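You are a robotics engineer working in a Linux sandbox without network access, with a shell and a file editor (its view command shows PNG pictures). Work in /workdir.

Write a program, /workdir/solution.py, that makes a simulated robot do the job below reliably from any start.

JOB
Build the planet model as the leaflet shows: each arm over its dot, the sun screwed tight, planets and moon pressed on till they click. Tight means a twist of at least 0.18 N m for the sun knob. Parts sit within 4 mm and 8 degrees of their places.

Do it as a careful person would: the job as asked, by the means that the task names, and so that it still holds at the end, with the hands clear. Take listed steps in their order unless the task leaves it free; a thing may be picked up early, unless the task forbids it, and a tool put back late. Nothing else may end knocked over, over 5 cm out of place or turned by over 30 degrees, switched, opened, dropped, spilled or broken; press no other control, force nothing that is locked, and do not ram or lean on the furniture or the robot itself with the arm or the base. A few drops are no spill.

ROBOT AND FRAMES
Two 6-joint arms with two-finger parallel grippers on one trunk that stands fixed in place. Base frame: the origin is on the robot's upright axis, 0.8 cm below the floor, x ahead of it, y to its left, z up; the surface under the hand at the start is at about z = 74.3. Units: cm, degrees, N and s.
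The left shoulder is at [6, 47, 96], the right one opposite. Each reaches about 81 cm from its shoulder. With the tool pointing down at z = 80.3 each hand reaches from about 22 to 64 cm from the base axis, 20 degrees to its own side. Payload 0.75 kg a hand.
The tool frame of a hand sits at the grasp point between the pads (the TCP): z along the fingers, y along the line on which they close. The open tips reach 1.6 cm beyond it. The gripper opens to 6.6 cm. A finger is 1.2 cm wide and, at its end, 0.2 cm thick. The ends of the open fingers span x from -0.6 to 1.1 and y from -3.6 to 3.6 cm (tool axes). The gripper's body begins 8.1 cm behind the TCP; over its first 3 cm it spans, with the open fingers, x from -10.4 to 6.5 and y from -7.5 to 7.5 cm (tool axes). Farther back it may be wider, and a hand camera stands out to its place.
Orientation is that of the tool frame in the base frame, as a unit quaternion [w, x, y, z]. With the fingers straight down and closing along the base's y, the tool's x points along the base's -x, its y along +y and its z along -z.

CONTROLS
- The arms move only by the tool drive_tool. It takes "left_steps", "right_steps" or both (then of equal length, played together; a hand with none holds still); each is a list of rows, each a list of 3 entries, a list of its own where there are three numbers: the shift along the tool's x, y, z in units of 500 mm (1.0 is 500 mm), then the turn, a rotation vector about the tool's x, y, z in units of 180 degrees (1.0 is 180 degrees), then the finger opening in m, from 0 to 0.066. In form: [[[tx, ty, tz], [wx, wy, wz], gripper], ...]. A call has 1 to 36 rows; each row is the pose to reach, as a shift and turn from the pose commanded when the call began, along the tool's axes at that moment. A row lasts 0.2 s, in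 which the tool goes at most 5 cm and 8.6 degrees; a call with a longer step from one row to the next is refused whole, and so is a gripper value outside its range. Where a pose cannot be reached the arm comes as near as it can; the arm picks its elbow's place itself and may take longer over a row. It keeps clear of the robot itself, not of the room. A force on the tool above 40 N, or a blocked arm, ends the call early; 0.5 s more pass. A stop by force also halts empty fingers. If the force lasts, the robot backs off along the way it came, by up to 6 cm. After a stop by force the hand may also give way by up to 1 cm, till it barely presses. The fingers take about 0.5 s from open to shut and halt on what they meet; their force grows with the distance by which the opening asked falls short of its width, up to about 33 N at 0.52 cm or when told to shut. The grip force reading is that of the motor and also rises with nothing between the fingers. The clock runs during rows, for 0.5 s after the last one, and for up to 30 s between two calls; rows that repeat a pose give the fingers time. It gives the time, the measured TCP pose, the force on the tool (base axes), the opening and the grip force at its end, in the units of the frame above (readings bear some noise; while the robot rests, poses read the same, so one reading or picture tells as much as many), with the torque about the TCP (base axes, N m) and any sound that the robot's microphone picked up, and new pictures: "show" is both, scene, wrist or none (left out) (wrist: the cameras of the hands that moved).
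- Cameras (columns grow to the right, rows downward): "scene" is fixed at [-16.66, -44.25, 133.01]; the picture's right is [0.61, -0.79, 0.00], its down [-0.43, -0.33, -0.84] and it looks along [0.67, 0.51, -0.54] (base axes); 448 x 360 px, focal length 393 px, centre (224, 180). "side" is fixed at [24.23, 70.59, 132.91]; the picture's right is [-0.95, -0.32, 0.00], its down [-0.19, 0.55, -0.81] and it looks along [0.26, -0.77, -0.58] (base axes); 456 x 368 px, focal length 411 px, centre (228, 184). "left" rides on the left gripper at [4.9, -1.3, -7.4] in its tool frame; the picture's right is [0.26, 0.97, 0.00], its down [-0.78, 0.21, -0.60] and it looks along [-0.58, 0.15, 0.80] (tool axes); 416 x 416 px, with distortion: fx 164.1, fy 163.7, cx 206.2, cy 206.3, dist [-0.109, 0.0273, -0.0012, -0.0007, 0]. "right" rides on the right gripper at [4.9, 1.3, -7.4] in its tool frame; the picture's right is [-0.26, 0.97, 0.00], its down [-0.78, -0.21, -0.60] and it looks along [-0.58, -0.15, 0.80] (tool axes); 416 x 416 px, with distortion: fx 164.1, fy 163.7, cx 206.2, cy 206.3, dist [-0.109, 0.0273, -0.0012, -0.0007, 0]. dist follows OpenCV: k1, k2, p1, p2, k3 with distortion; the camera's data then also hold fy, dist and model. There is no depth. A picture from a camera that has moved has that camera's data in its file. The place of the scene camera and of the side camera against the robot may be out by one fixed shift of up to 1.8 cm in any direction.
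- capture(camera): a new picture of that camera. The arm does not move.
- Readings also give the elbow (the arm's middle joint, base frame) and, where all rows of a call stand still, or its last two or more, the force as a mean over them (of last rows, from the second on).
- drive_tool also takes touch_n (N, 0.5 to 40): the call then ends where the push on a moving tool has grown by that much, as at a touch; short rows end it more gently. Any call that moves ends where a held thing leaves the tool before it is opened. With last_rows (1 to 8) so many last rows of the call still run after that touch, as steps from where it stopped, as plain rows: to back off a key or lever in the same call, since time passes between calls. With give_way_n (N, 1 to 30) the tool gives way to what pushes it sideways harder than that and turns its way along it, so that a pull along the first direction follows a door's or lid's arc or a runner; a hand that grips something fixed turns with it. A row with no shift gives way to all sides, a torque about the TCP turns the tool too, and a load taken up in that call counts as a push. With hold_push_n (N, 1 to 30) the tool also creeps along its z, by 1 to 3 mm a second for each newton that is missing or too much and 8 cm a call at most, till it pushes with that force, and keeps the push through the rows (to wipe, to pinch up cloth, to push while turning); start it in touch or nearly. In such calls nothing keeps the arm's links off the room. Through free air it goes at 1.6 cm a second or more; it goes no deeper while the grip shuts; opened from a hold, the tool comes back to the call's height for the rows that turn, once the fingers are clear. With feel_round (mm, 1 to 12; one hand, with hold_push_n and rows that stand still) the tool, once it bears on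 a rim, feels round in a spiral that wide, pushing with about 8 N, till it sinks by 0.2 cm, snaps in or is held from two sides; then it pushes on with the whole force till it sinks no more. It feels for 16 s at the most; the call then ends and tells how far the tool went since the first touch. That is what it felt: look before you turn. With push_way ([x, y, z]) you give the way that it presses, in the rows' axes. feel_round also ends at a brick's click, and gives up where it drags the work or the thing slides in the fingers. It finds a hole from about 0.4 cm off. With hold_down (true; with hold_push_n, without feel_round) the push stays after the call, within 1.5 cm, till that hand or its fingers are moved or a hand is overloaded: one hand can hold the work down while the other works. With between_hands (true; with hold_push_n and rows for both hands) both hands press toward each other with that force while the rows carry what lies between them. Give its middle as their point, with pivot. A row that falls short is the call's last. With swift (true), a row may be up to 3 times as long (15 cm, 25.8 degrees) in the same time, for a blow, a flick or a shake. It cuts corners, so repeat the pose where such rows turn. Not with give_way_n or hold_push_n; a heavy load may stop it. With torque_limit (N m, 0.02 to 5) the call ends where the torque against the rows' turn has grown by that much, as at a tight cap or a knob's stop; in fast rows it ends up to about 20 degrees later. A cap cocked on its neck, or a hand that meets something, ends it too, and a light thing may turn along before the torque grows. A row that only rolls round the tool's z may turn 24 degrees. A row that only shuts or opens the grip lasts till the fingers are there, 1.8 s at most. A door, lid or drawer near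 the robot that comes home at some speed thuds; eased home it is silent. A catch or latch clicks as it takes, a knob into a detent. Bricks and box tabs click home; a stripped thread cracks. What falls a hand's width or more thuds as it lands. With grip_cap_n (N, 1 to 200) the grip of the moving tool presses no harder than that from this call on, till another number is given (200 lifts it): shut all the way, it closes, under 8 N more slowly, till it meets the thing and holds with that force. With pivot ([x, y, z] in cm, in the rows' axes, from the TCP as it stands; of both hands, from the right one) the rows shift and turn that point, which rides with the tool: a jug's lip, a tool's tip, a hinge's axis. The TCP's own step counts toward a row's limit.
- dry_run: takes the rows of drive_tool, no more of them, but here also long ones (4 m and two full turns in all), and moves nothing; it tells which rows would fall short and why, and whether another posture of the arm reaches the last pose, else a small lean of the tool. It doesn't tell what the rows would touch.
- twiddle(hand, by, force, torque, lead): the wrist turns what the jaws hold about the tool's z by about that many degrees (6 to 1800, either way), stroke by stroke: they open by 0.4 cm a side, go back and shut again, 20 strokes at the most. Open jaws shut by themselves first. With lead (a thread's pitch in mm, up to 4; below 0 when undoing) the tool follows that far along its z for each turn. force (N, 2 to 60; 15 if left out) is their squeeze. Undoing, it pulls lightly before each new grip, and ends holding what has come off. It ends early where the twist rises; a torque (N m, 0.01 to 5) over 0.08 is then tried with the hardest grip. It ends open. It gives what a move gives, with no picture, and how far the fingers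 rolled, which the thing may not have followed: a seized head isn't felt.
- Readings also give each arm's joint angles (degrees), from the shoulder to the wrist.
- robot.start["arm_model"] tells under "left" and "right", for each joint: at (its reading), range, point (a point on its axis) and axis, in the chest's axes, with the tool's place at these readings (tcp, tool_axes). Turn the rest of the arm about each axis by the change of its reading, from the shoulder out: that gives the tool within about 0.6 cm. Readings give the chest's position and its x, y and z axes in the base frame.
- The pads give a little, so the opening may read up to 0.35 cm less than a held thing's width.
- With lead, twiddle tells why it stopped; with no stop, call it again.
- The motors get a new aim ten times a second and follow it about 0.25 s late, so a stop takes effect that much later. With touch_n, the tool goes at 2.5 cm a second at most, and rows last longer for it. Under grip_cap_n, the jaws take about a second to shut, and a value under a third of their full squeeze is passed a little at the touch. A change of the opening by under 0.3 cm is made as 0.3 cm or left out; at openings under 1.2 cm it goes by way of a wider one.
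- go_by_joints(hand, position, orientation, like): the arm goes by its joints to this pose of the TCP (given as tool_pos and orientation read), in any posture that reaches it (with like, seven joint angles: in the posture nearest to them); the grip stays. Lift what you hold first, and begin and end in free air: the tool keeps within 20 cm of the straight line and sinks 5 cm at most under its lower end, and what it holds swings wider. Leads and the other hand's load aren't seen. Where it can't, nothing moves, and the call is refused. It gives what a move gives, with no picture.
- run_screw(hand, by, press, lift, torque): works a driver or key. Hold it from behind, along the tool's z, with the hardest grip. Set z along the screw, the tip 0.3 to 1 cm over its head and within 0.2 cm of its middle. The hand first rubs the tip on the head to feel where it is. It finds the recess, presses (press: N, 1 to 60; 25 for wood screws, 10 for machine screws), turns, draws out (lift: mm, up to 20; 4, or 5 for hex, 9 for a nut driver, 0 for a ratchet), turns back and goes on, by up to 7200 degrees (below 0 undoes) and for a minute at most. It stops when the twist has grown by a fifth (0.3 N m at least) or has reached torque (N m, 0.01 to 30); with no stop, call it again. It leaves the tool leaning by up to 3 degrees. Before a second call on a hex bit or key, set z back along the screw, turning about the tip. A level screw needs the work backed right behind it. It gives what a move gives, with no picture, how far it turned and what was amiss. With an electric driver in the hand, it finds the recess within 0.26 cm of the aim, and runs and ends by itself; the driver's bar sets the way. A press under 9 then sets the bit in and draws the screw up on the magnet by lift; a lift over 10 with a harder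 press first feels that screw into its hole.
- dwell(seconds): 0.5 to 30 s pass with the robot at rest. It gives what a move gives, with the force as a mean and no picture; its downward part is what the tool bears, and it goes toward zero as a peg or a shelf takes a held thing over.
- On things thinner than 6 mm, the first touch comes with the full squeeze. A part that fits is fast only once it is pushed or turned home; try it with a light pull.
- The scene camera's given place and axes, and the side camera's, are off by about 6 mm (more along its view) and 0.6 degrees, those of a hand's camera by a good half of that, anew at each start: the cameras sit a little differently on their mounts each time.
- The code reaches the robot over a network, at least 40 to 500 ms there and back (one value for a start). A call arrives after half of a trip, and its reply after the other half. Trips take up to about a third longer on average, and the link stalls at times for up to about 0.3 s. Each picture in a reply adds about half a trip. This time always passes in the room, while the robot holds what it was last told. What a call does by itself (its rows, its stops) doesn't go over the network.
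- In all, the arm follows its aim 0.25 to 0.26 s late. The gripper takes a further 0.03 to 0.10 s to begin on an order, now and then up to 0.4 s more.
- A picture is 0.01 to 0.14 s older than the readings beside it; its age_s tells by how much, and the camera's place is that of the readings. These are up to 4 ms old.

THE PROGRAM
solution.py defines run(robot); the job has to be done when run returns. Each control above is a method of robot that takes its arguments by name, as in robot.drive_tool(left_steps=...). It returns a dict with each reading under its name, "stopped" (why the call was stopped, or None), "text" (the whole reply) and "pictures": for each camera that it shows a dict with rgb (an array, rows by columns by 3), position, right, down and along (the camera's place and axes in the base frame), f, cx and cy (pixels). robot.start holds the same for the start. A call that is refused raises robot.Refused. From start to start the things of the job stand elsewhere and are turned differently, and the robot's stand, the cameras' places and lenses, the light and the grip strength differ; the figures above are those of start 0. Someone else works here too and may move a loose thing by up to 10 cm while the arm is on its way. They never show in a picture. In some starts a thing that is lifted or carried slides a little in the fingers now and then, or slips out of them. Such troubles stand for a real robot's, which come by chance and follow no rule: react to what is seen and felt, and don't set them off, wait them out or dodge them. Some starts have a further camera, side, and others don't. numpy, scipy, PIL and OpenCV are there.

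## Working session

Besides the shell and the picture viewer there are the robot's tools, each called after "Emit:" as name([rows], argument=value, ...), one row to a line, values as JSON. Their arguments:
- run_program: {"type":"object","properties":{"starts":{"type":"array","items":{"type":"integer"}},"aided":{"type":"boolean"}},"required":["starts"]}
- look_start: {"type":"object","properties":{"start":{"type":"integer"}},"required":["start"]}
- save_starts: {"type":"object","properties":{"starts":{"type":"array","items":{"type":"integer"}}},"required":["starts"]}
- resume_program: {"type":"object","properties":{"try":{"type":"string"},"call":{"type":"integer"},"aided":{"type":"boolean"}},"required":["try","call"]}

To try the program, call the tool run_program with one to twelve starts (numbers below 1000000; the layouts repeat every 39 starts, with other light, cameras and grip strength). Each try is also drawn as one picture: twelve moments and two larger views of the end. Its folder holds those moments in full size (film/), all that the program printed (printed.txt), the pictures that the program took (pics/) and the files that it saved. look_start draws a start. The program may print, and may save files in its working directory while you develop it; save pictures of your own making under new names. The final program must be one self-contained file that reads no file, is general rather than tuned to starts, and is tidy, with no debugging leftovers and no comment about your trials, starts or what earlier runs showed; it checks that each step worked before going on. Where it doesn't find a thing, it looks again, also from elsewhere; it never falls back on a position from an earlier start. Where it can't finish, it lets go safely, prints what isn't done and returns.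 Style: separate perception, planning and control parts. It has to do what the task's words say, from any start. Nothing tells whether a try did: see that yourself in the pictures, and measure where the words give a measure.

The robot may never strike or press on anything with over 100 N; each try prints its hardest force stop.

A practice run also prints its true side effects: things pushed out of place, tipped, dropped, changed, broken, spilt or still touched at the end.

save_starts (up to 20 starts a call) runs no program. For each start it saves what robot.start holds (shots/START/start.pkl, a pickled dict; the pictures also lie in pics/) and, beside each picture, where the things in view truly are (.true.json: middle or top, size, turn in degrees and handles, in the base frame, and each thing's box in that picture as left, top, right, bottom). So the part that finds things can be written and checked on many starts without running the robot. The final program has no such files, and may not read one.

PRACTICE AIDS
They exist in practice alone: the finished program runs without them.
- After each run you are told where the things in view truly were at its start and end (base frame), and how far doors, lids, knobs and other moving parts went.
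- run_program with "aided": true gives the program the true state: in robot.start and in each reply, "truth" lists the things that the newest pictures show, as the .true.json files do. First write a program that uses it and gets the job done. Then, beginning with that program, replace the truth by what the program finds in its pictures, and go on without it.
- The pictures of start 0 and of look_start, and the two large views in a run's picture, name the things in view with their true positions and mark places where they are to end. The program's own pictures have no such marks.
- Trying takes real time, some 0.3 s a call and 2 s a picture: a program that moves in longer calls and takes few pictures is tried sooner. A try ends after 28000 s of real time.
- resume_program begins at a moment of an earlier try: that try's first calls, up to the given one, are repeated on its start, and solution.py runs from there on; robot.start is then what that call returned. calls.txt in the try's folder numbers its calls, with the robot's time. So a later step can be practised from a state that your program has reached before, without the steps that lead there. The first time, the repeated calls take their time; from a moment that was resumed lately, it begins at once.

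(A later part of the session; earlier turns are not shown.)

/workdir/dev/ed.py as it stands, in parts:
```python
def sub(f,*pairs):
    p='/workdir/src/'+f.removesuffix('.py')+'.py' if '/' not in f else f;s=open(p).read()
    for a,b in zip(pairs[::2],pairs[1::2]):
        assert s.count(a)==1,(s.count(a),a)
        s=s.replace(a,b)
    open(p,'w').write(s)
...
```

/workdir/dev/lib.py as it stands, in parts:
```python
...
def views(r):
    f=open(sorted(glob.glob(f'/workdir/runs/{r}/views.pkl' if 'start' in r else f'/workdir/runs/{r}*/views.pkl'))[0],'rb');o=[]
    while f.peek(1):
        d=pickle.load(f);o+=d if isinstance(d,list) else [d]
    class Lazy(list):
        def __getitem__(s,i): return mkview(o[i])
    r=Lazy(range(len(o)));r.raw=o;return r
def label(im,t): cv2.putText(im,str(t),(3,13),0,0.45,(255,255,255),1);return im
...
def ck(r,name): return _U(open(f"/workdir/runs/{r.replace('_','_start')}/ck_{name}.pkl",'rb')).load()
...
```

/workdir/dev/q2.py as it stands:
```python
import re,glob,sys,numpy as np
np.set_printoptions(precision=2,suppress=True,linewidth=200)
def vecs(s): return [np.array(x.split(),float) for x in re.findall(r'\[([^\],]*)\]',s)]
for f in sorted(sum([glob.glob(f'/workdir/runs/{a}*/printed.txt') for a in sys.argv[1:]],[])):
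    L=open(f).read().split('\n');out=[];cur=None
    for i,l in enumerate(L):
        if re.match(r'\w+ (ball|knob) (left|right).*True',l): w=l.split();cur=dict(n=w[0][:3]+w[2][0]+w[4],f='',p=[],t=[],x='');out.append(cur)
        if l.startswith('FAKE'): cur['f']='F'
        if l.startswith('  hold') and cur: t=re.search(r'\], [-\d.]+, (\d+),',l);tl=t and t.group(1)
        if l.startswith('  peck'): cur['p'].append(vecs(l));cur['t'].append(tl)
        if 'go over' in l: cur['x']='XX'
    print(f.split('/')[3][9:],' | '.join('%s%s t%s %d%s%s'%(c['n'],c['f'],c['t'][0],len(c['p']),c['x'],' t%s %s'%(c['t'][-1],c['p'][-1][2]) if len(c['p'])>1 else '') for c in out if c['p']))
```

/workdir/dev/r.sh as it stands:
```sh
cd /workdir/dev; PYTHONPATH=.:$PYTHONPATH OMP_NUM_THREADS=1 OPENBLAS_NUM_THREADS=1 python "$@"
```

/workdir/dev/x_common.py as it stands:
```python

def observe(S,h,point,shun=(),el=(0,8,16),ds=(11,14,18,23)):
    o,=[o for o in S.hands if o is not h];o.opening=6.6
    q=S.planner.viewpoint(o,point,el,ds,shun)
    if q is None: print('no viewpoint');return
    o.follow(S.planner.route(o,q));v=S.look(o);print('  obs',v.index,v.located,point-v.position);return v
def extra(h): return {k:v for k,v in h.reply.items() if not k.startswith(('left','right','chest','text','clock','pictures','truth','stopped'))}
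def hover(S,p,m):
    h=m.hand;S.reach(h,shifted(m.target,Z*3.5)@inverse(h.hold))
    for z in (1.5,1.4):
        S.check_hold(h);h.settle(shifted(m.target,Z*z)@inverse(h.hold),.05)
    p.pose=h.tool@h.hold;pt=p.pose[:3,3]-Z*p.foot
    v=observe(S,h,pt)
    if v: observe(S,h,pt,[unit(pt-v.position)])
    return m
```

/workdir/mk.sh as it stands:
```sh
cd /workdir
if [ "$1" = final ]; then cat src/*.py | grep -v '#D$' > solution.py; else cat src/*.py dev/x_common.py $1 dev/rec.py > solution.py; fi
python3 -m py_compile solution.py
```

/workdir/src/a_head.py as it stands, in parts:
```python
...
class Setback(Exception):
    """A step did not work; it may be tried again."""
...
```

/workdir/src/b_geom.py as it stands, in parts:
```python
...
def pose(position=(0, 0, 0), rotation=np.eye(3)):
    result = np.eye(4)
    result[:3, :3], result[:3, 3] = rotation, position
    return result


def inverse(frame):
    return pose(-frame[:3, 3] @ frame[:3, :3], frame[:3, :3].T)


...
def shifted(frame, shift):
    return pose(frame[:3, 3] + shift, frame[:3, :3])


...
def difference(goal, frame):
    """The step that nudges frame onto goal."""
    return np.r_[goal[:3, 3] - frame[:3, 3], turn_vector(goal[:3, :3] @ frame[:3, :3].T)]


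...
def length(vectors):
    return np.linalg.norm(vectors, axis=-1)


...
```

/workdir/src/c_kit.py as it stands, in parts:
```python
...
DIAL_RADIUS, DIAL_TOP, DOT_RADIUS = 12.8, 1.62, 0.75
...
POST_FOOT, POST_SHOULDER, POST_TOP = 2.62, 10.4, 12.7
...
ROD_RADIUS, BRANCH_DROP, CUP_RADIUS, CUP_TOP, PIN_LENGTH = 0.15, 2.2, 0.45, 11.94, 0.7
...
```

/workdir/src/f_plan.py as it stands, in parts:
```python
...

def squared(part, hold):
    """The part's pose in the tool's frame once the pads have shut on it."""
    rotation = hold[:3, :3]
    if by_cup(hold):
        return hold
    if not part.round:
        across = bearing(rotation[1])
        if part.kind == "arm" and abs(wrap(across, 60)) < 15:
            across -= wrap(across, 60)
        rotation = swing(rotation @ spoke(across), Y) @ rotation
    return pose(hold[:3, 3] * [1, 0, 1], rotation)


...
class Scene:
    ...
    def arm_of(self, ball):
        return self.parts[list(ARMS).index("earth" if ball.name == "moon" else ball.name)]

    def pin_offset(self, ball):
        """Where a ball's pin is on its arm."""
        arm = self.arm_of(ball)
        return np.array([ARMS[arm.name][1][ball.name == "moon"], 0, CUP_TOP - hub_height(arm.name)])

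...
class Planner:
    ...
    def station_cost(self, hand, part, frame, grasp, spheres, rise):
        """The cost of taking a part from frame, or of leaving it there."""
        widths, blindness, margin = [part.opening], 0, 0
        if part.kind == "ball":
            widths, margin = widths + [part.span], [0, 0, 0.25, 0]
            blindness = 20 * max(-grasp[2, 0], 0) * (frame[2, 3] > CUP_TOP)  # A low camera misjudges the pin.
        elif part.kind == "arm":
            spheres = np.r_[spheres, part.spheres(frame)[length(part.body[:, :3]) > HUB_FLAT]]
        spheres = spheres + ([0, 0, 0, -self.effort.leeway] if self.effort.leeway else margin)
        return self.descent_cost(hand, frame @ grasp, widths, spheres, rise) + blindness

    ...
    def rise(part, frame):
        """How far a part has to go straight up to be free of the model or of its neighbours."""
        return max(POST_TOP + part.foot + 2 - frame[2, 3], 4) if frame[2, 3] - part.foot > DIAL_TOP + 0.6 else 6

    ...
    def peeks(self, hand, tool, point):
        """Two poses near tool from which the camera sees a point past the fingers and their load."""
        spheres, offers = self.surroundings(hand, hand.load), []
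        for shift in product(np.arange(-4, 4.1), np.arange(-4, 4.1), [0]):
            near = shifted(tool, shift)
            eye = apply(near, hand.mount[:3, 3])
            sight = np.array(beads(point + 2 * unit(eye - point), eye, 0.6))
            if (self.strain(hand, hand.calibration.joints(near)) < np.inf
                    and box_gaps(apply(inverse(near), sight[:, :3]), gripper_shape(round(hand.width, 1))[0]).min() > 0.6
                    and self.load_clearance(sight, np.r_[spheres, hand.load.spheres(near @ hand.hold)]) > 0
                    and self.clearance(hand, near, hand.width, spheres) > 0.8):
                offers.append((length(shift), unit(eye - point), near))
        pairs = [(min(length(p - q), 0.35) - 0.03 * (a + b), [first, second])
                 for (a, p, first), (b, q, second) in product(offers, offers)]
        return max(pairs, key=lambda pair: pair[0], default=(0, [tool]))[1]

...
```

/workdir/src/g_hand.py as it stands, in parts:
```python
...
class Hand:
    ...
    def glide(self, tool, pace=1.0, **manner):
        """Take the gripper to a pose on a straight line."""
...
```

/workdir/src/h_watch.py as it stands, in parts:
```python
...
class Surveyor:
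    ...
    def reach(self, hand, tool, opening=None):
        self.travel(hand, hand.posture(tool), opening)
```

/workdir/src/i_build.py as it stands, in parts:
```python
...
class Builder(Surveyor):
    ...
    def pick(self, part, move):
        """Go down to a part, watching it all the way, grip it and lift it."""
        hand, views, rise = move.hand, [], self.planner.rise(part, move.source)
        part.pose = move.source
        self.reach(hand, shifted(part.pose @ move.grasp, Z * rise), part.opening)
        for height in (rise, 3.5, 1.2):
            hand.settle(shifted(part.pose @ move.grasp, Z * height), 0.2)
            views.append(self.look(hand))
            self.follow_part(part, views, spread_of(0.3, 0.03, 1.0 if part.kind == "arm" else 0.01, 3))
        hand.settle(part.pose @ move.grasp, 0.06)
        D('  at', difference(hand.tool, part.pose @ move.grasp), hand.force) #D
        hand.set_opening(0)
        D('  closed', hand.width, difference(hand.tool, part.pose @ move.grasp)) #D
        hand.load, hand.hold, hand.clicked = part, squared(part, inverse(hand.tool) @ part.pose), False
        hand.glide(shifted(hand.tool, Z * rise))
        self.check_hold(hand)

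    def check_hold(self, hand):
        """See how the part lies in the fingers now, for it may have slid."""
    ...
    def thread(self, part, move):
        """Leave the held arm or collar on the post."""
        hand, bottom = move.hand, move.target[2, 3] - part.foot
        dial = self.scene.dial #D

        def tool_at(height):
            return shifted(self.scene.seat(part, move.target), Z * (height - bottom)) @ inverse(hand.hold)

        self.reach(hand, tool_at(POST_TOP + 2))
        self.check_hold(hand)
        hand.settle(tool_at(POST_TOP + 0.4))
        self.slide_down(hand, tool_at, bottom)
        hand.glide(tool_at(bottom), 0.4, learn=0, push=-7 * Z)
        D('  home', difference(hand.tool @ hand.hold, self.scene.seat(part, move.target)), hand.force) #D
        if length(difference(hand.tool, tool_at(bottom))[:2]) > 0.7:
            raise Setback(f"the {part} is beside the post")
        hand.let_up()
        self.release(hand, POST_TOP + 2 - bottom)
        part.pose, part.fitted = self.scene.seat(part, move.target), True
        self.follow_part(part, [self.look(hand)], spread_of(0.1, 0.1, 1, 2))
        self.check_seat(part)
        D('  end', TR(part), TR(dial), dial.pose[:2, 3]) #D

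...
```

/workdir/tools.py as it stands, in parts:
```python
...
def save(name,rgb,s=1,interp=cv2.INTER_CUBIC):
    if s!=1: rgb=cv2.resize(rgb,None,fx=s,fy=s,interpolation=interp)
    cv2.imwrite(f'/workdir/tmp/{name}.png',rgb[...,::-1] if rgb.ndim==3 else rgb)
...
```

```bash
cd /workdir && cat dev/u9.py dev/par.sh dev/ed.py && cat > /tmp/e.py <<'E'
from ed import *
sub('f_plan','''        widths, blindness, margin = [part.opening], 0, 0
        if part.kind == "ball":
            widths, margin = widths + [part.span], [0, 0, 0.25, 0]
            blindness = 20 * max(-grasp[2, 0], 0) * (frame[2, 3] > CUP_TOP)  # A low camera misjudges the pin.
''','''        widths, margin = [part.opening], 0
        blindness = {"ball": 20, "arm": 10}.get(part.kind, 0) * max(-grasp[2, 0], 0) * aloft(part, frame)
        if part.kind == "ball":
            widths, margin = widths + [part.span], [0, 0, 0.25, 0]
''','''"""The cost of taking a part from frame, or of leaving it there."""''','''"""The cost of taking a part from frame, or of leaving it there. A low camera misjudges the model."""''',
'''if frame[2, 3] - part.foot > DIAL_TOP + 0.6 else 6''','''if aloft(part, frame) else 6''',
'''def squared(part, hold):''','''def aloft(part, frame):
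    """Whether a part at this pose is up on the model, and not on the ground."""
    return frame[2, 3] - part.foot > DIAL_TOP + 0.6


def squared(part, hold):''',
'''        for shift in product(np.arange(-4, 4.1), np.arange(-4, 4.1), [0]):
            near = shifted(tool, shift)
''','''        for shift in sorted(product(range(-10, 11), range(-10, 11), (0, 6)), key=length):
            if length(shift) > 5.7 and len(offers) > 15:
                break
            near = shifted(tool, shift)
''')
sub('i_build','''        hand, bottom = move.hand, move.target[2, 3] - part.foot
        dial = self.scene.dial #D

        def tool_at(height):
            return shifted(self.scene.seat(part, move.target), Z * (height - bottom)) @ inverse(hand.hold)

        self.reach(hand, tool_at(POST_TOP + 2))
        self.check_hold(hand)
''','''        hand, dial, seat, bottom = move.hand, self.scene.dial, move.target, move.target[2, 3] - part.foot

        def tool_at(height):
            return pose(np.r_[dial.pose[:2, 3], height + part.foot], seat[:3, :3]) @ inverse(hand.hold)

        self.reach(hand, tool_at(POST_TOP + 2))
        self.check_hold(hand)
        seat = self.scene.seat(part, seat)  # If the dial turns from here on, it only yields to the hub.
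''','''part.pose, part.fitted = self.scene.seat(part, move.target), True''','''part.pose, part.fitted = self.scene.seat(part, seat), True''')
E
sh dev/r.sh /tmp/e.py; sed -n 1,60p src/b_geom.py
```

```text
from lib import *
for n in map(int,sys.argv[1:]):
    sc,H,pl=true_world(n);txt='%2d'%n;t0=time.time()
    c=sc.dial.pose[:3,3];sc.mat=np.array([c+[-19,-33,-.8],c+[14,33,0]])
    for p in sc.parts:
        if p.pose is not None: p.pose[2,3]=p.foot
    for p in sc.parts:
        txt+=' '
        for k in range(4):
            if p.pose is None: break
            try: m,fin=pl.next_move(p)
            except Blocked as e: txt+='[%s%s]'%(str(e)[3],'S'*('in its' in str(e)));break
            txt+='%s%.0f%s'%(m.hand.side[0],np.degrees(np.arcsin(m.grasp[2,0])),'c'*int(p.kind=='arm' and abs(wrap(bearing(m.grasp[:,1])-90,60))<5))
            if fin: break
            txt+='>' if m.target[2,3]-p.foot<1 else '^';p.pose=m.target
        p.pose=sc.seat(p);p.fitted=True
        if p.kind=='ball':
            try: h,t=pl.touch(p);txt+='/%s%.0f'%(h.side[0],abs(np.degrees(np.arcsin(t[2,0]))))
            except Blocked: txt+='/[T]'
    print(txt,'%.0fs'%(time.time()-t0))
# par.sh script args... : run a dev script over its arguments on both CPUs
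s=$1; shift; echo "$@" | tr ' ' '\n' | OMP_NUM_THREADS=1 OPENBLAS_NUM_THREADS=1 xargs -P2 -n1 python3 $s
def sub(f,*pairs):
    p='/workdir/src/'+f.removesuffix('.py')+'.py' if '/' not in f else f;s=open(p).read()
    for a,b in zip(pairs[::2],pairs[1::2]):
        assert s.count(a)==1,(s.count(a),a)
        s=s.replace(a,b)
    open(p,'w').write(s)
def cut(f,a,b,new):
    p='/workdir/src/'+f.removesuffix('.py')+'.py' if '/' not in f else f;s=open(p).read();assert s.count(a)==1,(s.count(a),a)
    i=s.index(a);j=len(s) if b is None else s.index(b,i+1);open(p,'w').write(s[:i]+new+s[j:])

# ======================================================================================
# Geometry
# ======================================================================================

X, Y, Z = np.eye(3)


def turn(vector):
    """The rotation matrix of a rotation vector in degrees."""
    return cv2.Rodrigues(np.radians(np.asarray(vector, float)))[0]


def turn_vector(matrix):
    return np.degrees(Rotation.from_matrix(matrix).as_rotvec())


def pose(position=(0, 0, 0), rotation=np.eye(3)):
    result = np.eye(4)
    result[:3, :3], result[:3, 3] = rotation, position
    return result


def inverse(frame):
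    return pose(-frame[:3, 3] @ frame[:3, :3], frame[:3, :3].T)


def apply(frame, points):
    return np.asarray(points, float) @ frame[:3, :3].T + frame[:3, 3]


def shifted(frame, shift):
    return pose(frame[:3, 3] + shift, frame[:3, :3])


def spun(frame, angle):
    """The frame turned about its own z."""
    return pose(frame[:3, 3], frame[:3, :3] @ turn(Z * angle))


def nudged(frame, step):
    """The frame after a shift and a turn about its own origin, both in the outer axes."""
    return pose(frame[:3, 3] + step[:3], turn(step[3:6]) @ frame[:3, :3])


def difference(goal, frame):
    """The step that nudges frame onto goal."""
    return np.r_[goal[:3, 3] - frame[:3, 3], turn_vector(goal[:3, :3] @ frame[:3, :3].T)]


def swing(start, end):
    """The least rotation that takes one direction to another."""
    normal = np.cross(start, end)
    angle = np.degrees(np.arctan2(length(normal), start @ end))
    return turn(unit(normal if length(normal) > 1e-6 else np.cross(start, X)) * angle)


def length(vectors):
    return np.linalg.norm(vectors, axis=-1)
```

```bash
cd /workdir && cat > /tmp/a.py <<'E'
from lib import *
S=ck('056_109','saturnball0');h=S.hands[0];b=h.load
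arm=S.scene.arm_of(b);pin=arm.pose@pose(S.scene.pin_offset(b))
t=time.time();P=S.planner.peeks(h,h.tool,pin[:3,3]);print(time.time()-t,[difference(p,h.tool)[:3] for p in P])
E
sh dev/r.sh /tmp/a.py
cat > /tmp/e.py <<'E'
from ed import *
sub('/workdir/dev/u9.py',"""        p.pose=sc.seat(p);p.fitted=True
""","""        if p.kind=='ball' and p.pose is not None and fin:
            h=m.hand;h.load,h.hold,h.width=p,inverse(m.grasp),p.span;a=shifted(m.target,4.5*Z)@m.grasp
            P=pl.peeks(h,a,m.target[:3,3]-Z*p.foot);h.load=None;h.width=6.6
            if len(P)<2: txt+='[P]'
            elif (d:=max(length(difference(q,a)[:3]) for q in P))>5.7: txt+='(%.0f)'%d
        p.pose=sc.seat(p);p.fitted=True
""")
E
sh dev/r.sh /tmp/e.py; cd dev; sh par.sh u9.py $(seq 0 38) | sort -n
```

```text
0.05272316932678223 [array([-5.,  1.,  0.]), array([0., 7., 0.])]
 0 l35 r22 l35 r30c l30 r22 l30 r35 r30/r25 l30/r25 l35/l40 r30/r0 r30/r0 l30/l25 r30/r0 8s
 1 l35 l-25 l22 l22 l22 r22c>l30c l30 l30 l-25/l40 r35>l35/l25 l35/l40 r35/l25 r35/l25 l30/l25 r35/r40 16s
 2 l30^r35 r22 l35^r30 r22 l40 r40c r30 r30 r40/r25 r30/r25 l40/l48 r30/r0 r30/r25 l35/l25 r30/r25 9s
 3 l35 r30 l40 r35c l30c>l35 r-25>l35c l35 l35 l30^r40(6)/r40 r35/l25 l40/l40 r30/r25 r30/r25 l30/l25 r40/r25 22s
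 4 l22 l12c l30 r35c l22 r30c>l35c l30 l30 r40/l40 r40/l25 l30/l25 r30/r25 r30/l25 l30/l0 r35/r25 12s
 5 l35 r22 l30 r35c l-12 r30>l35c l30 r35 l22/l40 r40/l25 l30/l25 r30/r25 r30/r25 l30/l0 r30/r25 10s
 6 l35^r35 r22 l30>r30 r22c l30 r35c l35 r35 r35/r25 r30/r25 l40/r40 r30/r0 r30/r0 l30/l25 r40/r0 8s
 7 l35 l40 l30 r35c l30 r-27>l30c l35 r35 l22/l40 r30>l35/l25 l35/l25 r30/r25 r30/l25 l30/l0 r30/r25 14s
 8 l35^r35 r22 l30^r30 r12 r30>r22 r22 l35 r30 r35/r25 r30/r25 l35/r40 r30/r0 r30/r0 l30/l25 r30/r0 10s
 9 l35 l30 l30 r35c l22 r30>l30c l30 l30 l22/l25 r30>l35/l0 l30/l25 r30/l25 r30/l25 l30/l0 r30/r25 13s
10 l35 r35 l22 r30>l30 l12 r40c l30 l30 l30/l25 r35/l25 l30/l0 r35/r40 l35/r40 l30/l0 r30>l35/l40 15s
11 l35 r22^l35 l30 l35c l22 r22>l-25 l30 l30 l22/l40 r30>l35/l25 l35/l25 r30/l25 r30/l25 l30/l0 r35/r25 15s
12 l35 r22 l30 r30c l30 r-25>l30c l30 l30 l22/l40 r40/l25 l30/l25 r30/r25 r30/l25 l30/l0 r30/r25 7s
13 l22 r22 l22>r30 r30c l22c r-25 l35 r35 l30>r40/r25 r35/l25 l35/l40 r30/r0 r30/r25 l30/l25 r30/r0 15s
14 l22 r22 l35 r30c l30 r-25 l35 r35 r40/r25 l30/l25 l35/l40 r30/r0 r30/r25 l30/l25 r30/r25 8s
15 l35c r35 l24>r27 r30 l30>l35c r-30>l40c l35 r35 l35/l25 r30^r51/r40 l40/r25 r30>l40/l40 r35>l-45/l40 l40>r30/r25 r35>l35/l25 204s
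16 l22 r22 l40 r30c l30c>l35 r-25>l30c r35 l35 r35/r40 r40/l25 l35/l40 r30/r25 r30/r25 l30/l25 r30/r25 9s
17 l22 l12 l30 l30 l0 r22>l22c l30 l30 l22/l25 r30>l30/l0 l30/l25 r30/l0 l30/l0 l30/l0 r35/r25 13s
18 l35 r30 l30 r35c l-12 r35>l35c l30 l40 l22/l25 r30>l35/l25 l30/l25 r30/r25 r30/l25 l30/l0 r35/r25 14s
19 l-25c l35 l30 l30 l30 r30>l12 l35 l30 l22/l25 r30>l30/l0 l30/l25 r30/l0 r30/l0 l30/l0 r35/r25 15s
20 l22 r22 l35 r35c l30c>l30 r30c>l30c l35 l35 l40>r40/r40 l30/l25 l35/l40 r30/r25 r30/r25 l30/l25 r30/r25 14s
21 l30>r35c r22 l30>r30 r22 l40c r35>l40c l40 r35 l35>r35/r25 r35/r25 l30>r40/r48 r30/r0 r30/r25 l35/l25 r30/r25 19s
22 l22 r30>l35 l22 r35c l30 r22>l35c l30 l30 l22/l25 r30>l35/l0 l30/l25 r30/l25 r30/l25 l30/l0 r30/r25 16s
23 l22 r22 l40 r22 l30c>l35 r35c l30 r35 r22/r25 r30/r25 l35/r40 r30/r0 r30/r0 l30/l25 r30/r0 9s
24 l35 r22 l30 r30 l22 r30c l30 r35 r35/r25 r30>l35/l25 l40/r25 r35/l0 r40/l0 l40/l40 r35/l0 18s
25 l22 l35 l30 r40c l30 r40>l35c l35 r40 l22/l40 r30>l35/l25 l35/l25 r30/l25 r40/l25 l30/l0 r40/r25 20s
26 l22 r22 l35 r35c l22 r30>l35c l30 l30 l30>r40/r40 l22/l25 l35/l40 r30/r25 r30/r25 l30/l25 r30/r25 17s
27 l22 l12 l30 r35c l22 r-12>l-25 l30 r35 l30>r40(6)/r40 r30>l30/l25 l35/l40 r30/r25 r30/l25 l30/l25 r35/r25 20s
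28 l35^l35 r30 l30>r35c r35c l35 r35c>l40c l40 l40 l30>r40/r40 l40/l40 l40/l48 r30/r25 r30/r25 l35/l25 r35/r25 19s
29 l22 r22 l35 r22 l22 r-25 l30 r35 l30>r35/r25 r35/l25 l30/l25 r22/r0 r30/r25 l30/l0 r30/r25 15s
30 l30 r22 l30 l22 l30c>l22 r30c>l30c l30 r35 l22/l25 r40/l0 l30/l25 r30/r25 r30/r25 l30/l0 r30/r25 9s
31 l35 r30 l35 r30 l22 r30c>r35c l35 r35 r30/r25 r30>l35/l25 l40/r25 l30/l0 r35>l30/l25 l40(6)/l48 r35/l25 20s
32 l22 l40 l35 r40c l30c>l30 r30>l40c l30 l35 l35>r40/l40 r30>l35/l25 l35/l40 r30/l25 r30/l25 l30/l25 r35/r25 17s
33 l22 r22 l40 r12 l22>l35 r22 l35 r30 r30/r25 r30/r25 l35/r40 r22/r0 r30/r0 l30/l25 r30/r0 9s
34 l-25 r22 l30 r22 l30 r30>l35c l35 l30 l30>r35/r25 r35/l25 l35/l40 r30/r0 r35/r25 l30/l25 r30/r25 15s
35 l30^l35 l-35 l30 r30c l22 r30c>l35c l35 l30 l30>r40/l40 r30>l40/l25 l35/l40 r30/l25 r30/l25 l30/l25 r30/r25 18s
36 l35 r22>l30 l30 l30 l30 r0>l35c l30 l30 l22/l25 r30>l30/l0 l22/l25 r30/l0 r35/l25 l30/l0 r35/r25 14s
37 l35 l40 l35 r30c l22 r30>l35c l30 l30 l35>r40(6)/l40 r30>l35/l25 l30/l25 r30/r25 r30/r25 l30/l0 r30/r25 19s
38 l35 r22 r30 r12 l40 r35c l40 r35 l30>r35/r25 r30/r25 l40/r40 r30/r0 r30/r0 l35/l25 r30/r0 13s
```

```bash
cd /workdir && awk '/checkpoint mercuryball call/{f=1} /checkpoint marsball call/{f=0} f' runs/056_start108/printed.txt | grep -v "^  fit\|^  hold" | cut -c1-230; echo; grep -B14 -A12 "do not meet" runs/056_start113/printed.txt | cut -c1-200; echo;  grep -B16 -A12 "does not go over" runs/056_start110/printed.txt | grep -v "^  hold\|^  fit" | cut -c1-200; python dev/q2.py 056
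```

```text
checkpoint mercuryball call 836
  inspect mercury ball False [175, 176, 177] 0 ([72.2, -19.6, 74.5], -31.0, 74, [73.4, 75.7])
  found mercury ball [25.9  20.17  1.1 ] [34.54 23.92  1.1 ] tilt 0 ([72.2, -19.6, 74.5], -31.0, 74, [73.4, 75.7]) [182, 183, 184, 185]
  inspect mercury ball False [] 0 ([72.2, -19.6, 74.5], -31.0, 74, [73.4, 75.7])
  found mercury ball [30.26 10.4   0.3 ] [34.54 23.92  1.1 ] tilt 0 ([72.2, -19.6, 74.5], -31.0, 74, [73.4, 75.7]) [182, 183, 184, 185]
  inspect mercury ball False [] 0 ([72.2, -19.6, 74.5], -31.0, 74, [73.4, 75.7])
  found mercury ball [27.78 21.08 -0.29] [34.54 23.92  1.1 ] tilt 0 ([72.2, -19.6, 74.5], -31.0, 74, [73.4, 75.7]) [182, 183, 184, 185]
  inspect mercury ball False [] 0 ([72.2, -19.6, 74.5], -31.0, 74, [73.4, 75.7])
  found mercury ball [27.77 23.47  0.3 ] [34.54 23.92  1.1 ] tilt 0 ([72.2, -19.6, 74.5], -31.0, 74, [73.4, 75.7]) [182, 183, 184, 185]
  inspect mercury ball False [186, 187, 188] 3 ([72.2, -19.6, 74.5], -31.0, 74, [73.4, 75.7])
  found mercury ball [ 21.4  -21.23   0.3 ] [34.54 23.92  1.1 ] tilt 0 ([72.2, -19.6, 74.5], -31.0, 74, [73.4, 75.7]) [189, 190, 191, 192]
  inspect mercury ball (array([ 0.68, -0.3 , -0.59, -0.  , -0.  ,  0.  ]), np.float64(-0.290770140557207), np.float64(0.0)) [193, 194, 195] 0 ([72.2, -19.6, 74.5], -31.0, 74, [73.4, 75.7])
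  axis [-0.15 -0.12  0.98] tilt 11 ev 1.8/-2.7
Setback: there is no way to bring the mercury ball to its seat
checkpoint mercuryball0 call 882
  inspect mercury ball (array([-0.05,  0.05,  0.25,  0.  , -0.  ,  0.05]), np.float64(-0.044105702629937536), np.float64(0.0)) [196, 197, 198] 2 ([72.2, -19.6, 74.5], -31.0, 74, [73.4, 75.7])
  axis [-0.2   0.11  0.97] tilt 13 ev 4.6/1.0
mercury ball right lean -48 yb -90 cost 6.0 3 False 1763.1
  at [-0.03 -0.02 -0.05 -0.24  0.23  0.1 ] [-2.  -0.4 -0.6]
  closed 1.39 [ 0.01 -0.07 -0.07 -0.35  0.14  0.06]
  let up 0 [0.04 0.04 0.01]
  opened [ 0.02  0.04 -0.  ]
  put ([47.8, -19.8, 75.4], -76.0, 72, [74.1, 76.6])
  inspect mercury ball (array([ 0.63, -0.54, -0.26,  0.  , -0.  , -0.  ]), np.float64(0.8415758207095505), np.float64(0.1908044926470831)) [206, 207, 208, 209] 4 ([47.8, -19.8, 75.4], -76.0, 72, [74.1, 76.6])
  axis [-0.82  0.36  0.44] tilt 64 ev 13.6/-3.7!
mercury ball right lean -29 yb -114 cost 1.2 0 False 1855.4
  at [ 0.   -0.03  0.05 -0.16  0.33 -0.14] [-4.9 -6.1  3.8]
  closed 1.39 [-0.02 -0.08  0.08 -0.27  0.31 -0.31]
  let up 0 [-0.01 -0.    0.  ]
  opened [-0.01  0.01 -0.  ]
  put ([50.1, -19.5, 75.6], -120.0, 0, [74.6, 76.5])
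  inspect mercury ball (array([-0.  , -0.09,  0.06, -0.  , -0.  , -0.02]), np.float64(1.1589320796895288), np.float64(0.19014330694352866)) [217, 218, 219, 220] 4 ([50.1, -19.5, 75.6], -120.0, 0, [74.6, 76.5])
  axis [-0.02  0.02  1.  ] tilt 2 ev 0.6/0.3
mercury ball right lean 35 yb -90 cost 2.8 0 True 1932.0
  at [ 0.01 -0.06  0.02 -0.27 -0.11 -0.13] [-5.5 -6.1  4.1]
  closed 1.39 [-0.02 -0.01  0.03 -0.41 -0.22 -0.11]
  pin [ 0.11  0.15  0.   -0.   -0.   -2.11] merit 0.53 [225, 226]
  peck 1 [0.07 0.   0.93] [ 0.11 -0.03  0.5 ] [ 0.11 -0.03  0.5 ] [ 0.11 -0.03  0.5 ]
  peck 2 [ 0.04 -0.01  0.92] [ 0.06 -0.05  0.56] [ 0.02 -0.05  0.17] [ 0.06 -0.09  0.17]
  let up 0 [-0.04  0.07  0.04]
  opened [-0.04  0.06  0.  ]
  push 3 [-0.14 -0.01  0.17  0.11  0.73  0.12] [-1.8  1.1  2.7] 0.31
  push 13 [-0.14  0.05  0.07  0.29  0.97  0.23] [ 3.8 -3.  17.3] 0.31
  push 3 [-0.12  0.07  0.11  0.24  0.81 -0.05] [-1.9  3.   6.5] 0.29
  !! snap None
  push 17 [-0.15  0.07 -0.03  0.35  1.07  0.1 ] [ 7.4 -8.7 21.9] 0.31

  closed 1.69 [ 0.23 -0.5  -0.02 -0.27 -0.05 -0.89]
  hold 210 True [0.01 0.03 0.01 0.   0.   0.  ] 1.69 ([45.4, -19.3, 82.8], -76.0, 9, [81.4, 84.2])
  pin [-0.06  0.13 -0.    0.   -0.   -1.18] merit 0.43 [211, 212]
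  hold 213 True [-0.02  0.05  0.01  0.    0.   -0.  ] 1.69 ([44.7, 0.2, 89.7], -47.0, 10, [88.3, 91.1])
  peck 1 [ 0.04 -0.03  0.89] [-0.03 -0.19 -0.02] [-0.   -0.17 -0.02] [-0.01 -0.08 -0.18]
  let up 0 [-0.03 -0.11 -0.02]
  opened [0.04 0.17 0.07]
  fit 214 True [-1.01 -0.68  0.01 -0.    0.    0.  ]
  push 3 [-0.07 -0.12 -0.12 -0.52  0.49  0.04] [-7.  -9.1  0.3] 0.25
  push 13 [-0.1  -0.13 -0.19 -0.5   0.4   0.15] [ 3.3  5.5 18.3] 0.22
  push 3 [-0.19 -0.03 -0.14 -0.54  0.59  0.11] [-0.3  0.1  5. ] 0.25
  push 17 [-0.17 -0.12 -0.21 -0.88  0.56  0.11] [-2.5 -4.5 17.5] 0.25
  push 4 [-0.13 -0.11 -0.32 -0.91  0.91  0.1 ] [2.3 3.1 8.6] 0.29
  push 21 [-0.1  -0.6  -1.77 -2.42  1.96 -0.31] [ 3.2  3.7 17.6] 0.29
Setback: the fingertips do not meet the earth ball
checkpoint earthball1 call 962
  on seat? False ([43.2, -19.9, 76.1], -58.0, 64, [74.4, 77.8])
  found earth ball [ -5.4  -16.9    3.02] [-4.87 -0.28 13.35] tilt 0 ([43.2, -19.9, 76.1], -58.0, 64, [74.4, 77.8]) [218, 219, 220, 221]
  inspect earth ball False [222, 223, 224, 225] 4 ([43.2, -19.9, 76.1], -58.0, 64, [74.4, 77.8])
  found earth ball [ -4.07 -19.54   1.4 ] [-4.87 -0.28 13.35] tilt 0 ([43.2, -19.9, 76.1], -58.0, 64, [74.4, 77.8]) [226, 227, 228, 229]
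  inspect earth ball (array([-0.04,  0.04, -0.27, -0.  ,  0.  , -0.02]), np.float64(1.126500733630912), np.float64(0.0)) [230, 231, 232, 233] 4 ([43.2, -19.9, 76.1], -58.0, 64, [74.4, 77.8])
  axis [0.1  0.89 0.44] tilt 64 ev 3.6/-8.0!
earth ball right lean -34 yb 173 cost 1.7 0 False 1504.5
  fit 234 True [-0.    0.01  0.   -0.   -0.   -0.  ]
  fit 235 True [ 0.01 -0.    0.   -0.   -0.   -0.  ]
  fit 236 True [ 0.01 -0.    0.   -0.   -0.   -0.  ]
  at [ 0.04  0.01  0.04 -0.05 -0.05 -0.04] [12.7  9.3 -5.9]

  at [-0.09  0.06 -0.11  0.18  0.27  0.25] [ 0.6  0.3 -5.4]
  closed 4.23 [-0.12  0.03 -0.09  0.07  0.33  0.3 ]
  pin [-0.06  0.03  0.    0.    0.    0.35] merit 0.55 [225, 226]
  peck 1 [-0.01 -0.02  0.9 ] [0.   0.04 0.64] [ 0.04 -0.01  0.59] [ 0.04 -0.01  0.59]
  peck 2 [-0.04 -0.03  0.79] [ 0.01 -0.01  0.7 ] [ 0.   -0.02  0.72] [ 0.   -0.02  0.72]
  peck 3 [-0.07  0.01  0.86] [-0.06  0.04  0.66] [-0.07  0.03  0.68] [-0.07  0.03  0.68]
  peck 4 [0.09 0.11 0.89] [0.12 0.23 0.68] [0.11 0.23 0.69] [0.11 0.23 0.69]
  peck 5 [-0.05 -0.13  0.72] [-0.01 -0.11  0.67] [ 0.01 -0.09  0.66] [ 0.01 -0.09  0.66]
  peck 6 [0.05 0.05 0.96] [0.02 0.08 0.71] [0.05 0.09 0.72] [0.05 0.09 0.72]
Setback: the saturn ball does not go over its pin
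checkpoint saturnball0 call 1073
saturn ball left lean 30 yb -90 cost 0.7 0 False 1717.4
  let up 0 [0.08 0.07 0.02]
  opened [ 0.01 -0.02  0.  ]
  put ([51.7, 22.9, 75.2], 155.0, 0, [73.7, 76.7])
  inspect saturn ball (array([-0.01,  0.02,  0.16, -0.77,  0.19,  0.11]), np.float64(1.7556349922833017), np.float64(0.7021695427610871)) [236, 237, 238, 239] 4 ([51.7, 22.9, 75.2], 155.0, 0, [73.7, 7
  axis [-0.08  0.04  1.  ] tilt 5 ev 65.2/62.1
saturn ball left lean 30 yb -90 cost 0.8 0 True 1753.5
105 sunr35 t0 1 | venr40 t0 1 | merr40 t1 1 | marl35 t0 1 | moor30 t1 1 | earr30 t0 1 | satl30 t0 2 t2 [ 0.01 -0.06  0.15] | jupr35 t0 1
106 sunr35 t0 1 | venr51 t0 2 t2 [-0.    0.06 -0.03] | merr30 t0 2 t0 [-0.11 -0.03  0.16] | marl40 t0 1 | moor30 t1 1 | earr30 t0 2 t1 [-0.03  0.14  0.24] | satl30 t1 1 | jupr35 t1 1
107 sunr35 t0 1 | venr35 t1 3 t0 [-0.08  0.01  0.03] | merr30 t1 2 t0 [ 0.04 -0.04  0.07] | marl30 t0 1 | moor22 t0 1 | earr30 t1 2 t0 [-0.04  0.06  0.09] | satl30 t0 1 | jupr30 t1 1
108 sunr35 t1 1 | venr40 t0 1 | merr35 t1 2 t1 [ 0.02 -0.05  0.17] | marl35 t0 1 | moor30 t1 1 | earr30 t0 1 | satl30 t0 3 t1 [ 0.01 -0.04  0.1 ] | jupr30 t0 1
109 sunr35 t0 1 | venr30 t0 1 | merl35 t0 1 | marr35 t1 1 | mool30 t0 1 | earr40 t1 1 | jupr35 t2 1
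110 sunl35 t0 1 | venr40 t0 1 | merl35 t0 1 | marl35 t1 3 t1 [ 0.01 -0.01  0.09] | moor30 t0 1 | earr30 t1 1 | satl30 t0 6XX t0 [0.05 0.09 0.72] | satl30 t1 1 | jupr35 t0 1
111 sunr30 t0 1 | venr30 t0 1 | merl30 t0 1 | marl40 t0 1 | moor30 t1 1 | earr30 t0 1 | satl30 t0 1 | jupr30 t0 1
112 sunl30 t0 1 | venr35 t0 3 t1 [-0.01  0.01 -0.03] | merr30 t0 1 | marl35 t0 1 | moor30 t1 1 | earr30 t1 2 t2 [ 0.07  0.12 -0.08] | satl30 t0 2 t0 [-0.05 -0.03  0.11] | jupr30 t3 3 t3 [-0.09  0.04 -0.03]
113 sunl30 t1 1 | venr40 t1 1 | merl40 t0 1 | marl35 t0 1 | moor22 t1 1 | earr30 t10 1 | earr30 t0 1 | satl30 t0 3 t1 [-0.06 -0.01  0.15] | jupr30 t0 1
114 sunl40 t0 1 | venl22 t0 1 | merl30 t0 1 | marl30 t0 2 t1 [ 0.05 -0.04  0.13] | moor30 t0 3 t2 [0.01 0.06 0.12] | earr30 t1 1 | satl30 t0 3 t0 [0.02 0.01 0.23] | jupr30 t0 1
132 sunr40 t0 2 t1 [-0.02 -0.01  0.07] | venl35 t0 2 t1 [-0.02 -0.05  0.  ] | merr45 t0 6XX t1 [0.01 0.25 0.53] | merr45 t0 1 | marl35 t0 1 | mool40 t0 1 | earl35 t0 3 t0 [0.04 0.02 0.04] | satr35 t0 1 | jupl35 t1 2 t1 [ 0.01 -0.05  0.05]
171 
```

```bash
cd /workdir && cat > dev/q4.py <<'E'
import re,glob,collections,sys,numpy as np
rows=[]
for f in sorted(glob.glob('/workdir/runs/*/printed.txt')):
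    r=f.split('/')[3]
    if int(r[:3])<int(sys.argv[1]): continue
    cur=None;c=None
    for l in open(f):
        m=re.match(r'(\w+) (arm|collar|ball|knob) (left|right) lean (-?\d+) yb (-?\d+) cost ([\d.]+).* (True|False)',l)
        if m: cur=m
        m=re.match(r'  closed ([\d.]+) \[(.*)\]',l)
        if m: c=(float(m[1]),np.array(m[2].split(),float))
        m=re.match(r'  hold .*\], (-?[\d.]+), (\d+), \[',l)
        if m and c: rows.append((r,cur[1],cur[2],cur[4],cur[7],c[0],round(np.linalg.norm(c[1][:2]),2),int(m[2])));c=None
for kind in ('ball','knob','arm','collar'):
    R=[r for r in rows if r[2]==kind];print(kind,len(R),np.percentile([r[6] for r in R],[50,90,99]))
    for r in R:
        if r[6]>0.3 or (kind in('ball','knob') and 3<r[7]<30): print('  ',r)
E
python dev/q4.py 41; grep -B22 "closed 1.69 \[ 0.23" runs/056_start113/printed.txt | tail -9 | cut -c1-200
cat > /tmp/a.py <<'E'
from lib import *
V=views('056_start113')
ims=[label(cv2.resize(V[i].rgb.astype(np.uint8)[90:330,90:330],(400,400)),i) for i in (207,208,209,210,213,214)]
save('a',np.vstack([np.hstack(ims[:3]),np.hstack(ims[3:6])]))
E
sh dev/r.sh /tmp/a.py
```

```text
checkpoint earthball call 902
  inspect earth ball (array([-0.01, -0.02,  0.07,  0.  , -0.  ,  0.03]), np.float64(1.4671995080441598), np.float64(0.0)) [203, 204, 205, 206] 4 ([45.4, -18.9, 76.3], -81.0, 0, [75.1, 77.5])
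  axis [-0.35  0.7   0.62] tilt 51 ev -2.5/-5.9
earth ball right lean 30 yb -90 cost 1.5 0 True 1359.9
  fit 207 True [ 0.03  0.04  0.   -0.    0.    0.  ]
  fit 208 True [ 0.01 -0.01  0.   -0.    0.    0.  ]
  fit 209 True [ 0.   -0.01  0.   -0.    0.    0.  ]
  at [ 0.01 -0.02 -0.03  0.19 -0.03 -0.19] [ 0.6  2.3 -1.2]
  closed 1.69 [ 0.23 -0.5  -0.02 -0.27 -0.05 -0.89]Traceback (most recent call last):
  File "/workdir/dev/q4.py", line 13, in <module>
    if m and c: rows.append((r,cur[1],cur[2],cur[4],cur[7],c[0],round(np.linalg.norm(c[1][:2]),2),int(m[2])));c=None
                               ~~~^^^
TypeError: 'NoneType' object is not subscriptable
```

View /workdir/tmp/a.png

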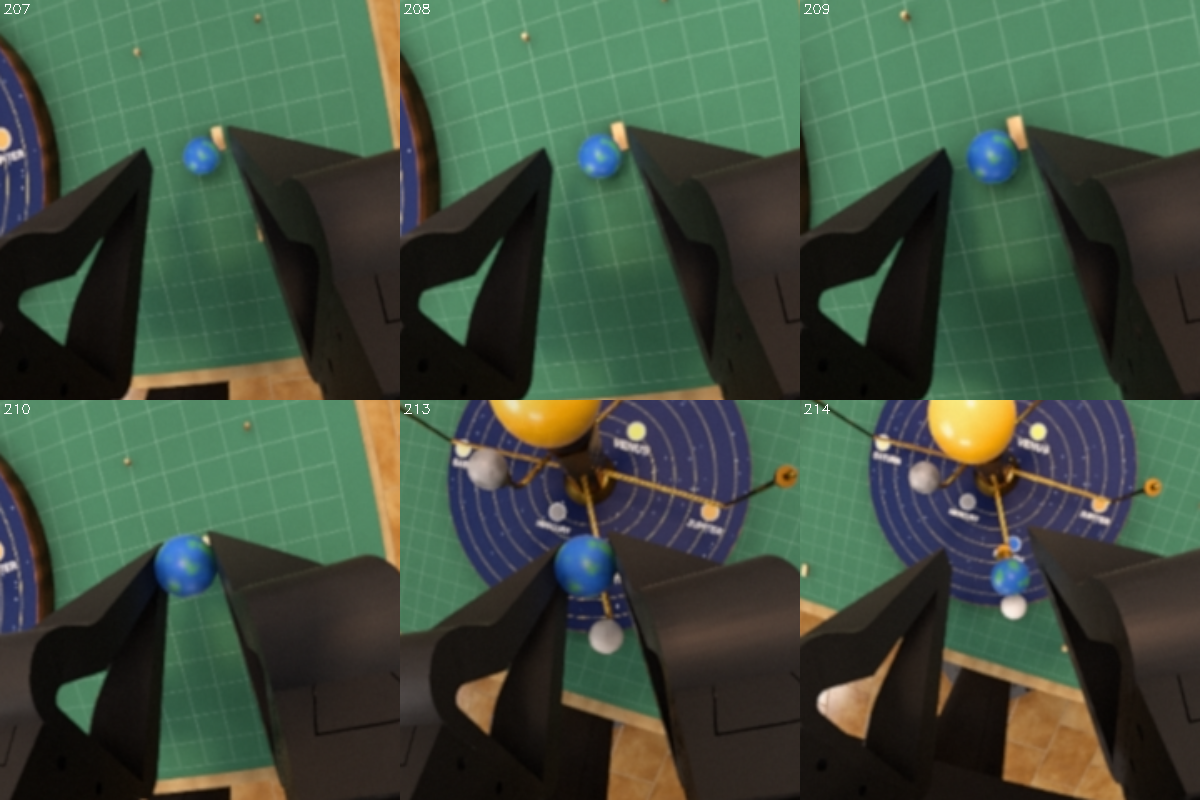

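```bash
cd /workdir && sed -i 's/if m and c: rows/if m and c and cur: rows/' dev/q4.py && python dev/q4.py 41
```

```text
ball 547 [0.07 0.15 0.26]
   ('041_start41', 'jupiter', 'ball', '30', 'True', 2.98, np.float64(0.1), 4)
   ('041_start42', 'jupiter', 'ball', '30', 'True', 2.97, np.float64(0.26), 6)
   ('041_start57', 'jupiter', 'ball', '30', 'True', 2.92, np.float64(0.08), 5)
   ('048_start39', 'jupiter', 'ball', '30', 'True', 2.92, np.float64(0.23), 9)
   ('048_start53', 'jupiter', 'ball', '30', 'True', 2.94, np.float64(0.14), 7)
   ('050_start57', 'jupiter', 'ball', '-52', 'False', 2.78, np.float64(0.16), 7)
   ('050_start57', 'jupiter', 'ball', '-52', 'False', 2.92, np.float64(0.25), 10)
   ('051_start43', 'venus', 'ball', '40', 'True', 1.75, np.float64(0.39), 1)
   ('056_start109', 'venus', 'ball', '30', 'True', 1.77, np.float64(0.33), 1)
   ('056_start113', 'earth', 'ball', '30', 'True', 1.69, np.float64(0.55), 9)
knob 61 [0.08  0.13  0.192]
arm 490 [0.07   0.15   0.2433]
   ('048_start63', 'earth', 'arm', '30', 'True', 2.54, np.float64(0.41), 22)
   ('056_start105', 'mars', 'arm', '30', 'True', 2.54, np.float64(0.32), 1)
   ('056_start113', 'venus', 'arm', '22', 'True', 2.52, np.float64(0.38), 0)
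collar 57 [0.06   0.112  0.2668]
   ('051_start66', 'spacer', 'collar', '30', 'True', 2.24, np.float64(0.39), 0)
```

```bash
cd /workdir && cat > /tmp/e.py <<'E'
from ed import *
sub('i_build','''        hand.load, hand.hold, hand.clicked = part, squared(part, inverse(hand.tool) @ part.pose), False
        hand.glide(shifted(hand.tool, Z * rise))
        self.check_hold(hand)
''','''        jostled = length(difference(hand.tool, part.pose @ move.grasp)[:2]) > 0.4
        hand.load, hand.hold, hand.clicked = part, squared(part, inverse(hand.tool) @ part.pose), False
        hand.glide(shifted(hand.tool, Z * rise))
        self.check_hold(hand)
        if jostled:
            raise Setback(f"a finger met something beside the {part}")
''')
E
sh dev/r.sh /tmp/e.py; sh mk.sh dev/x_0.py; python -c "import solution"
```

```text
(no output)
```

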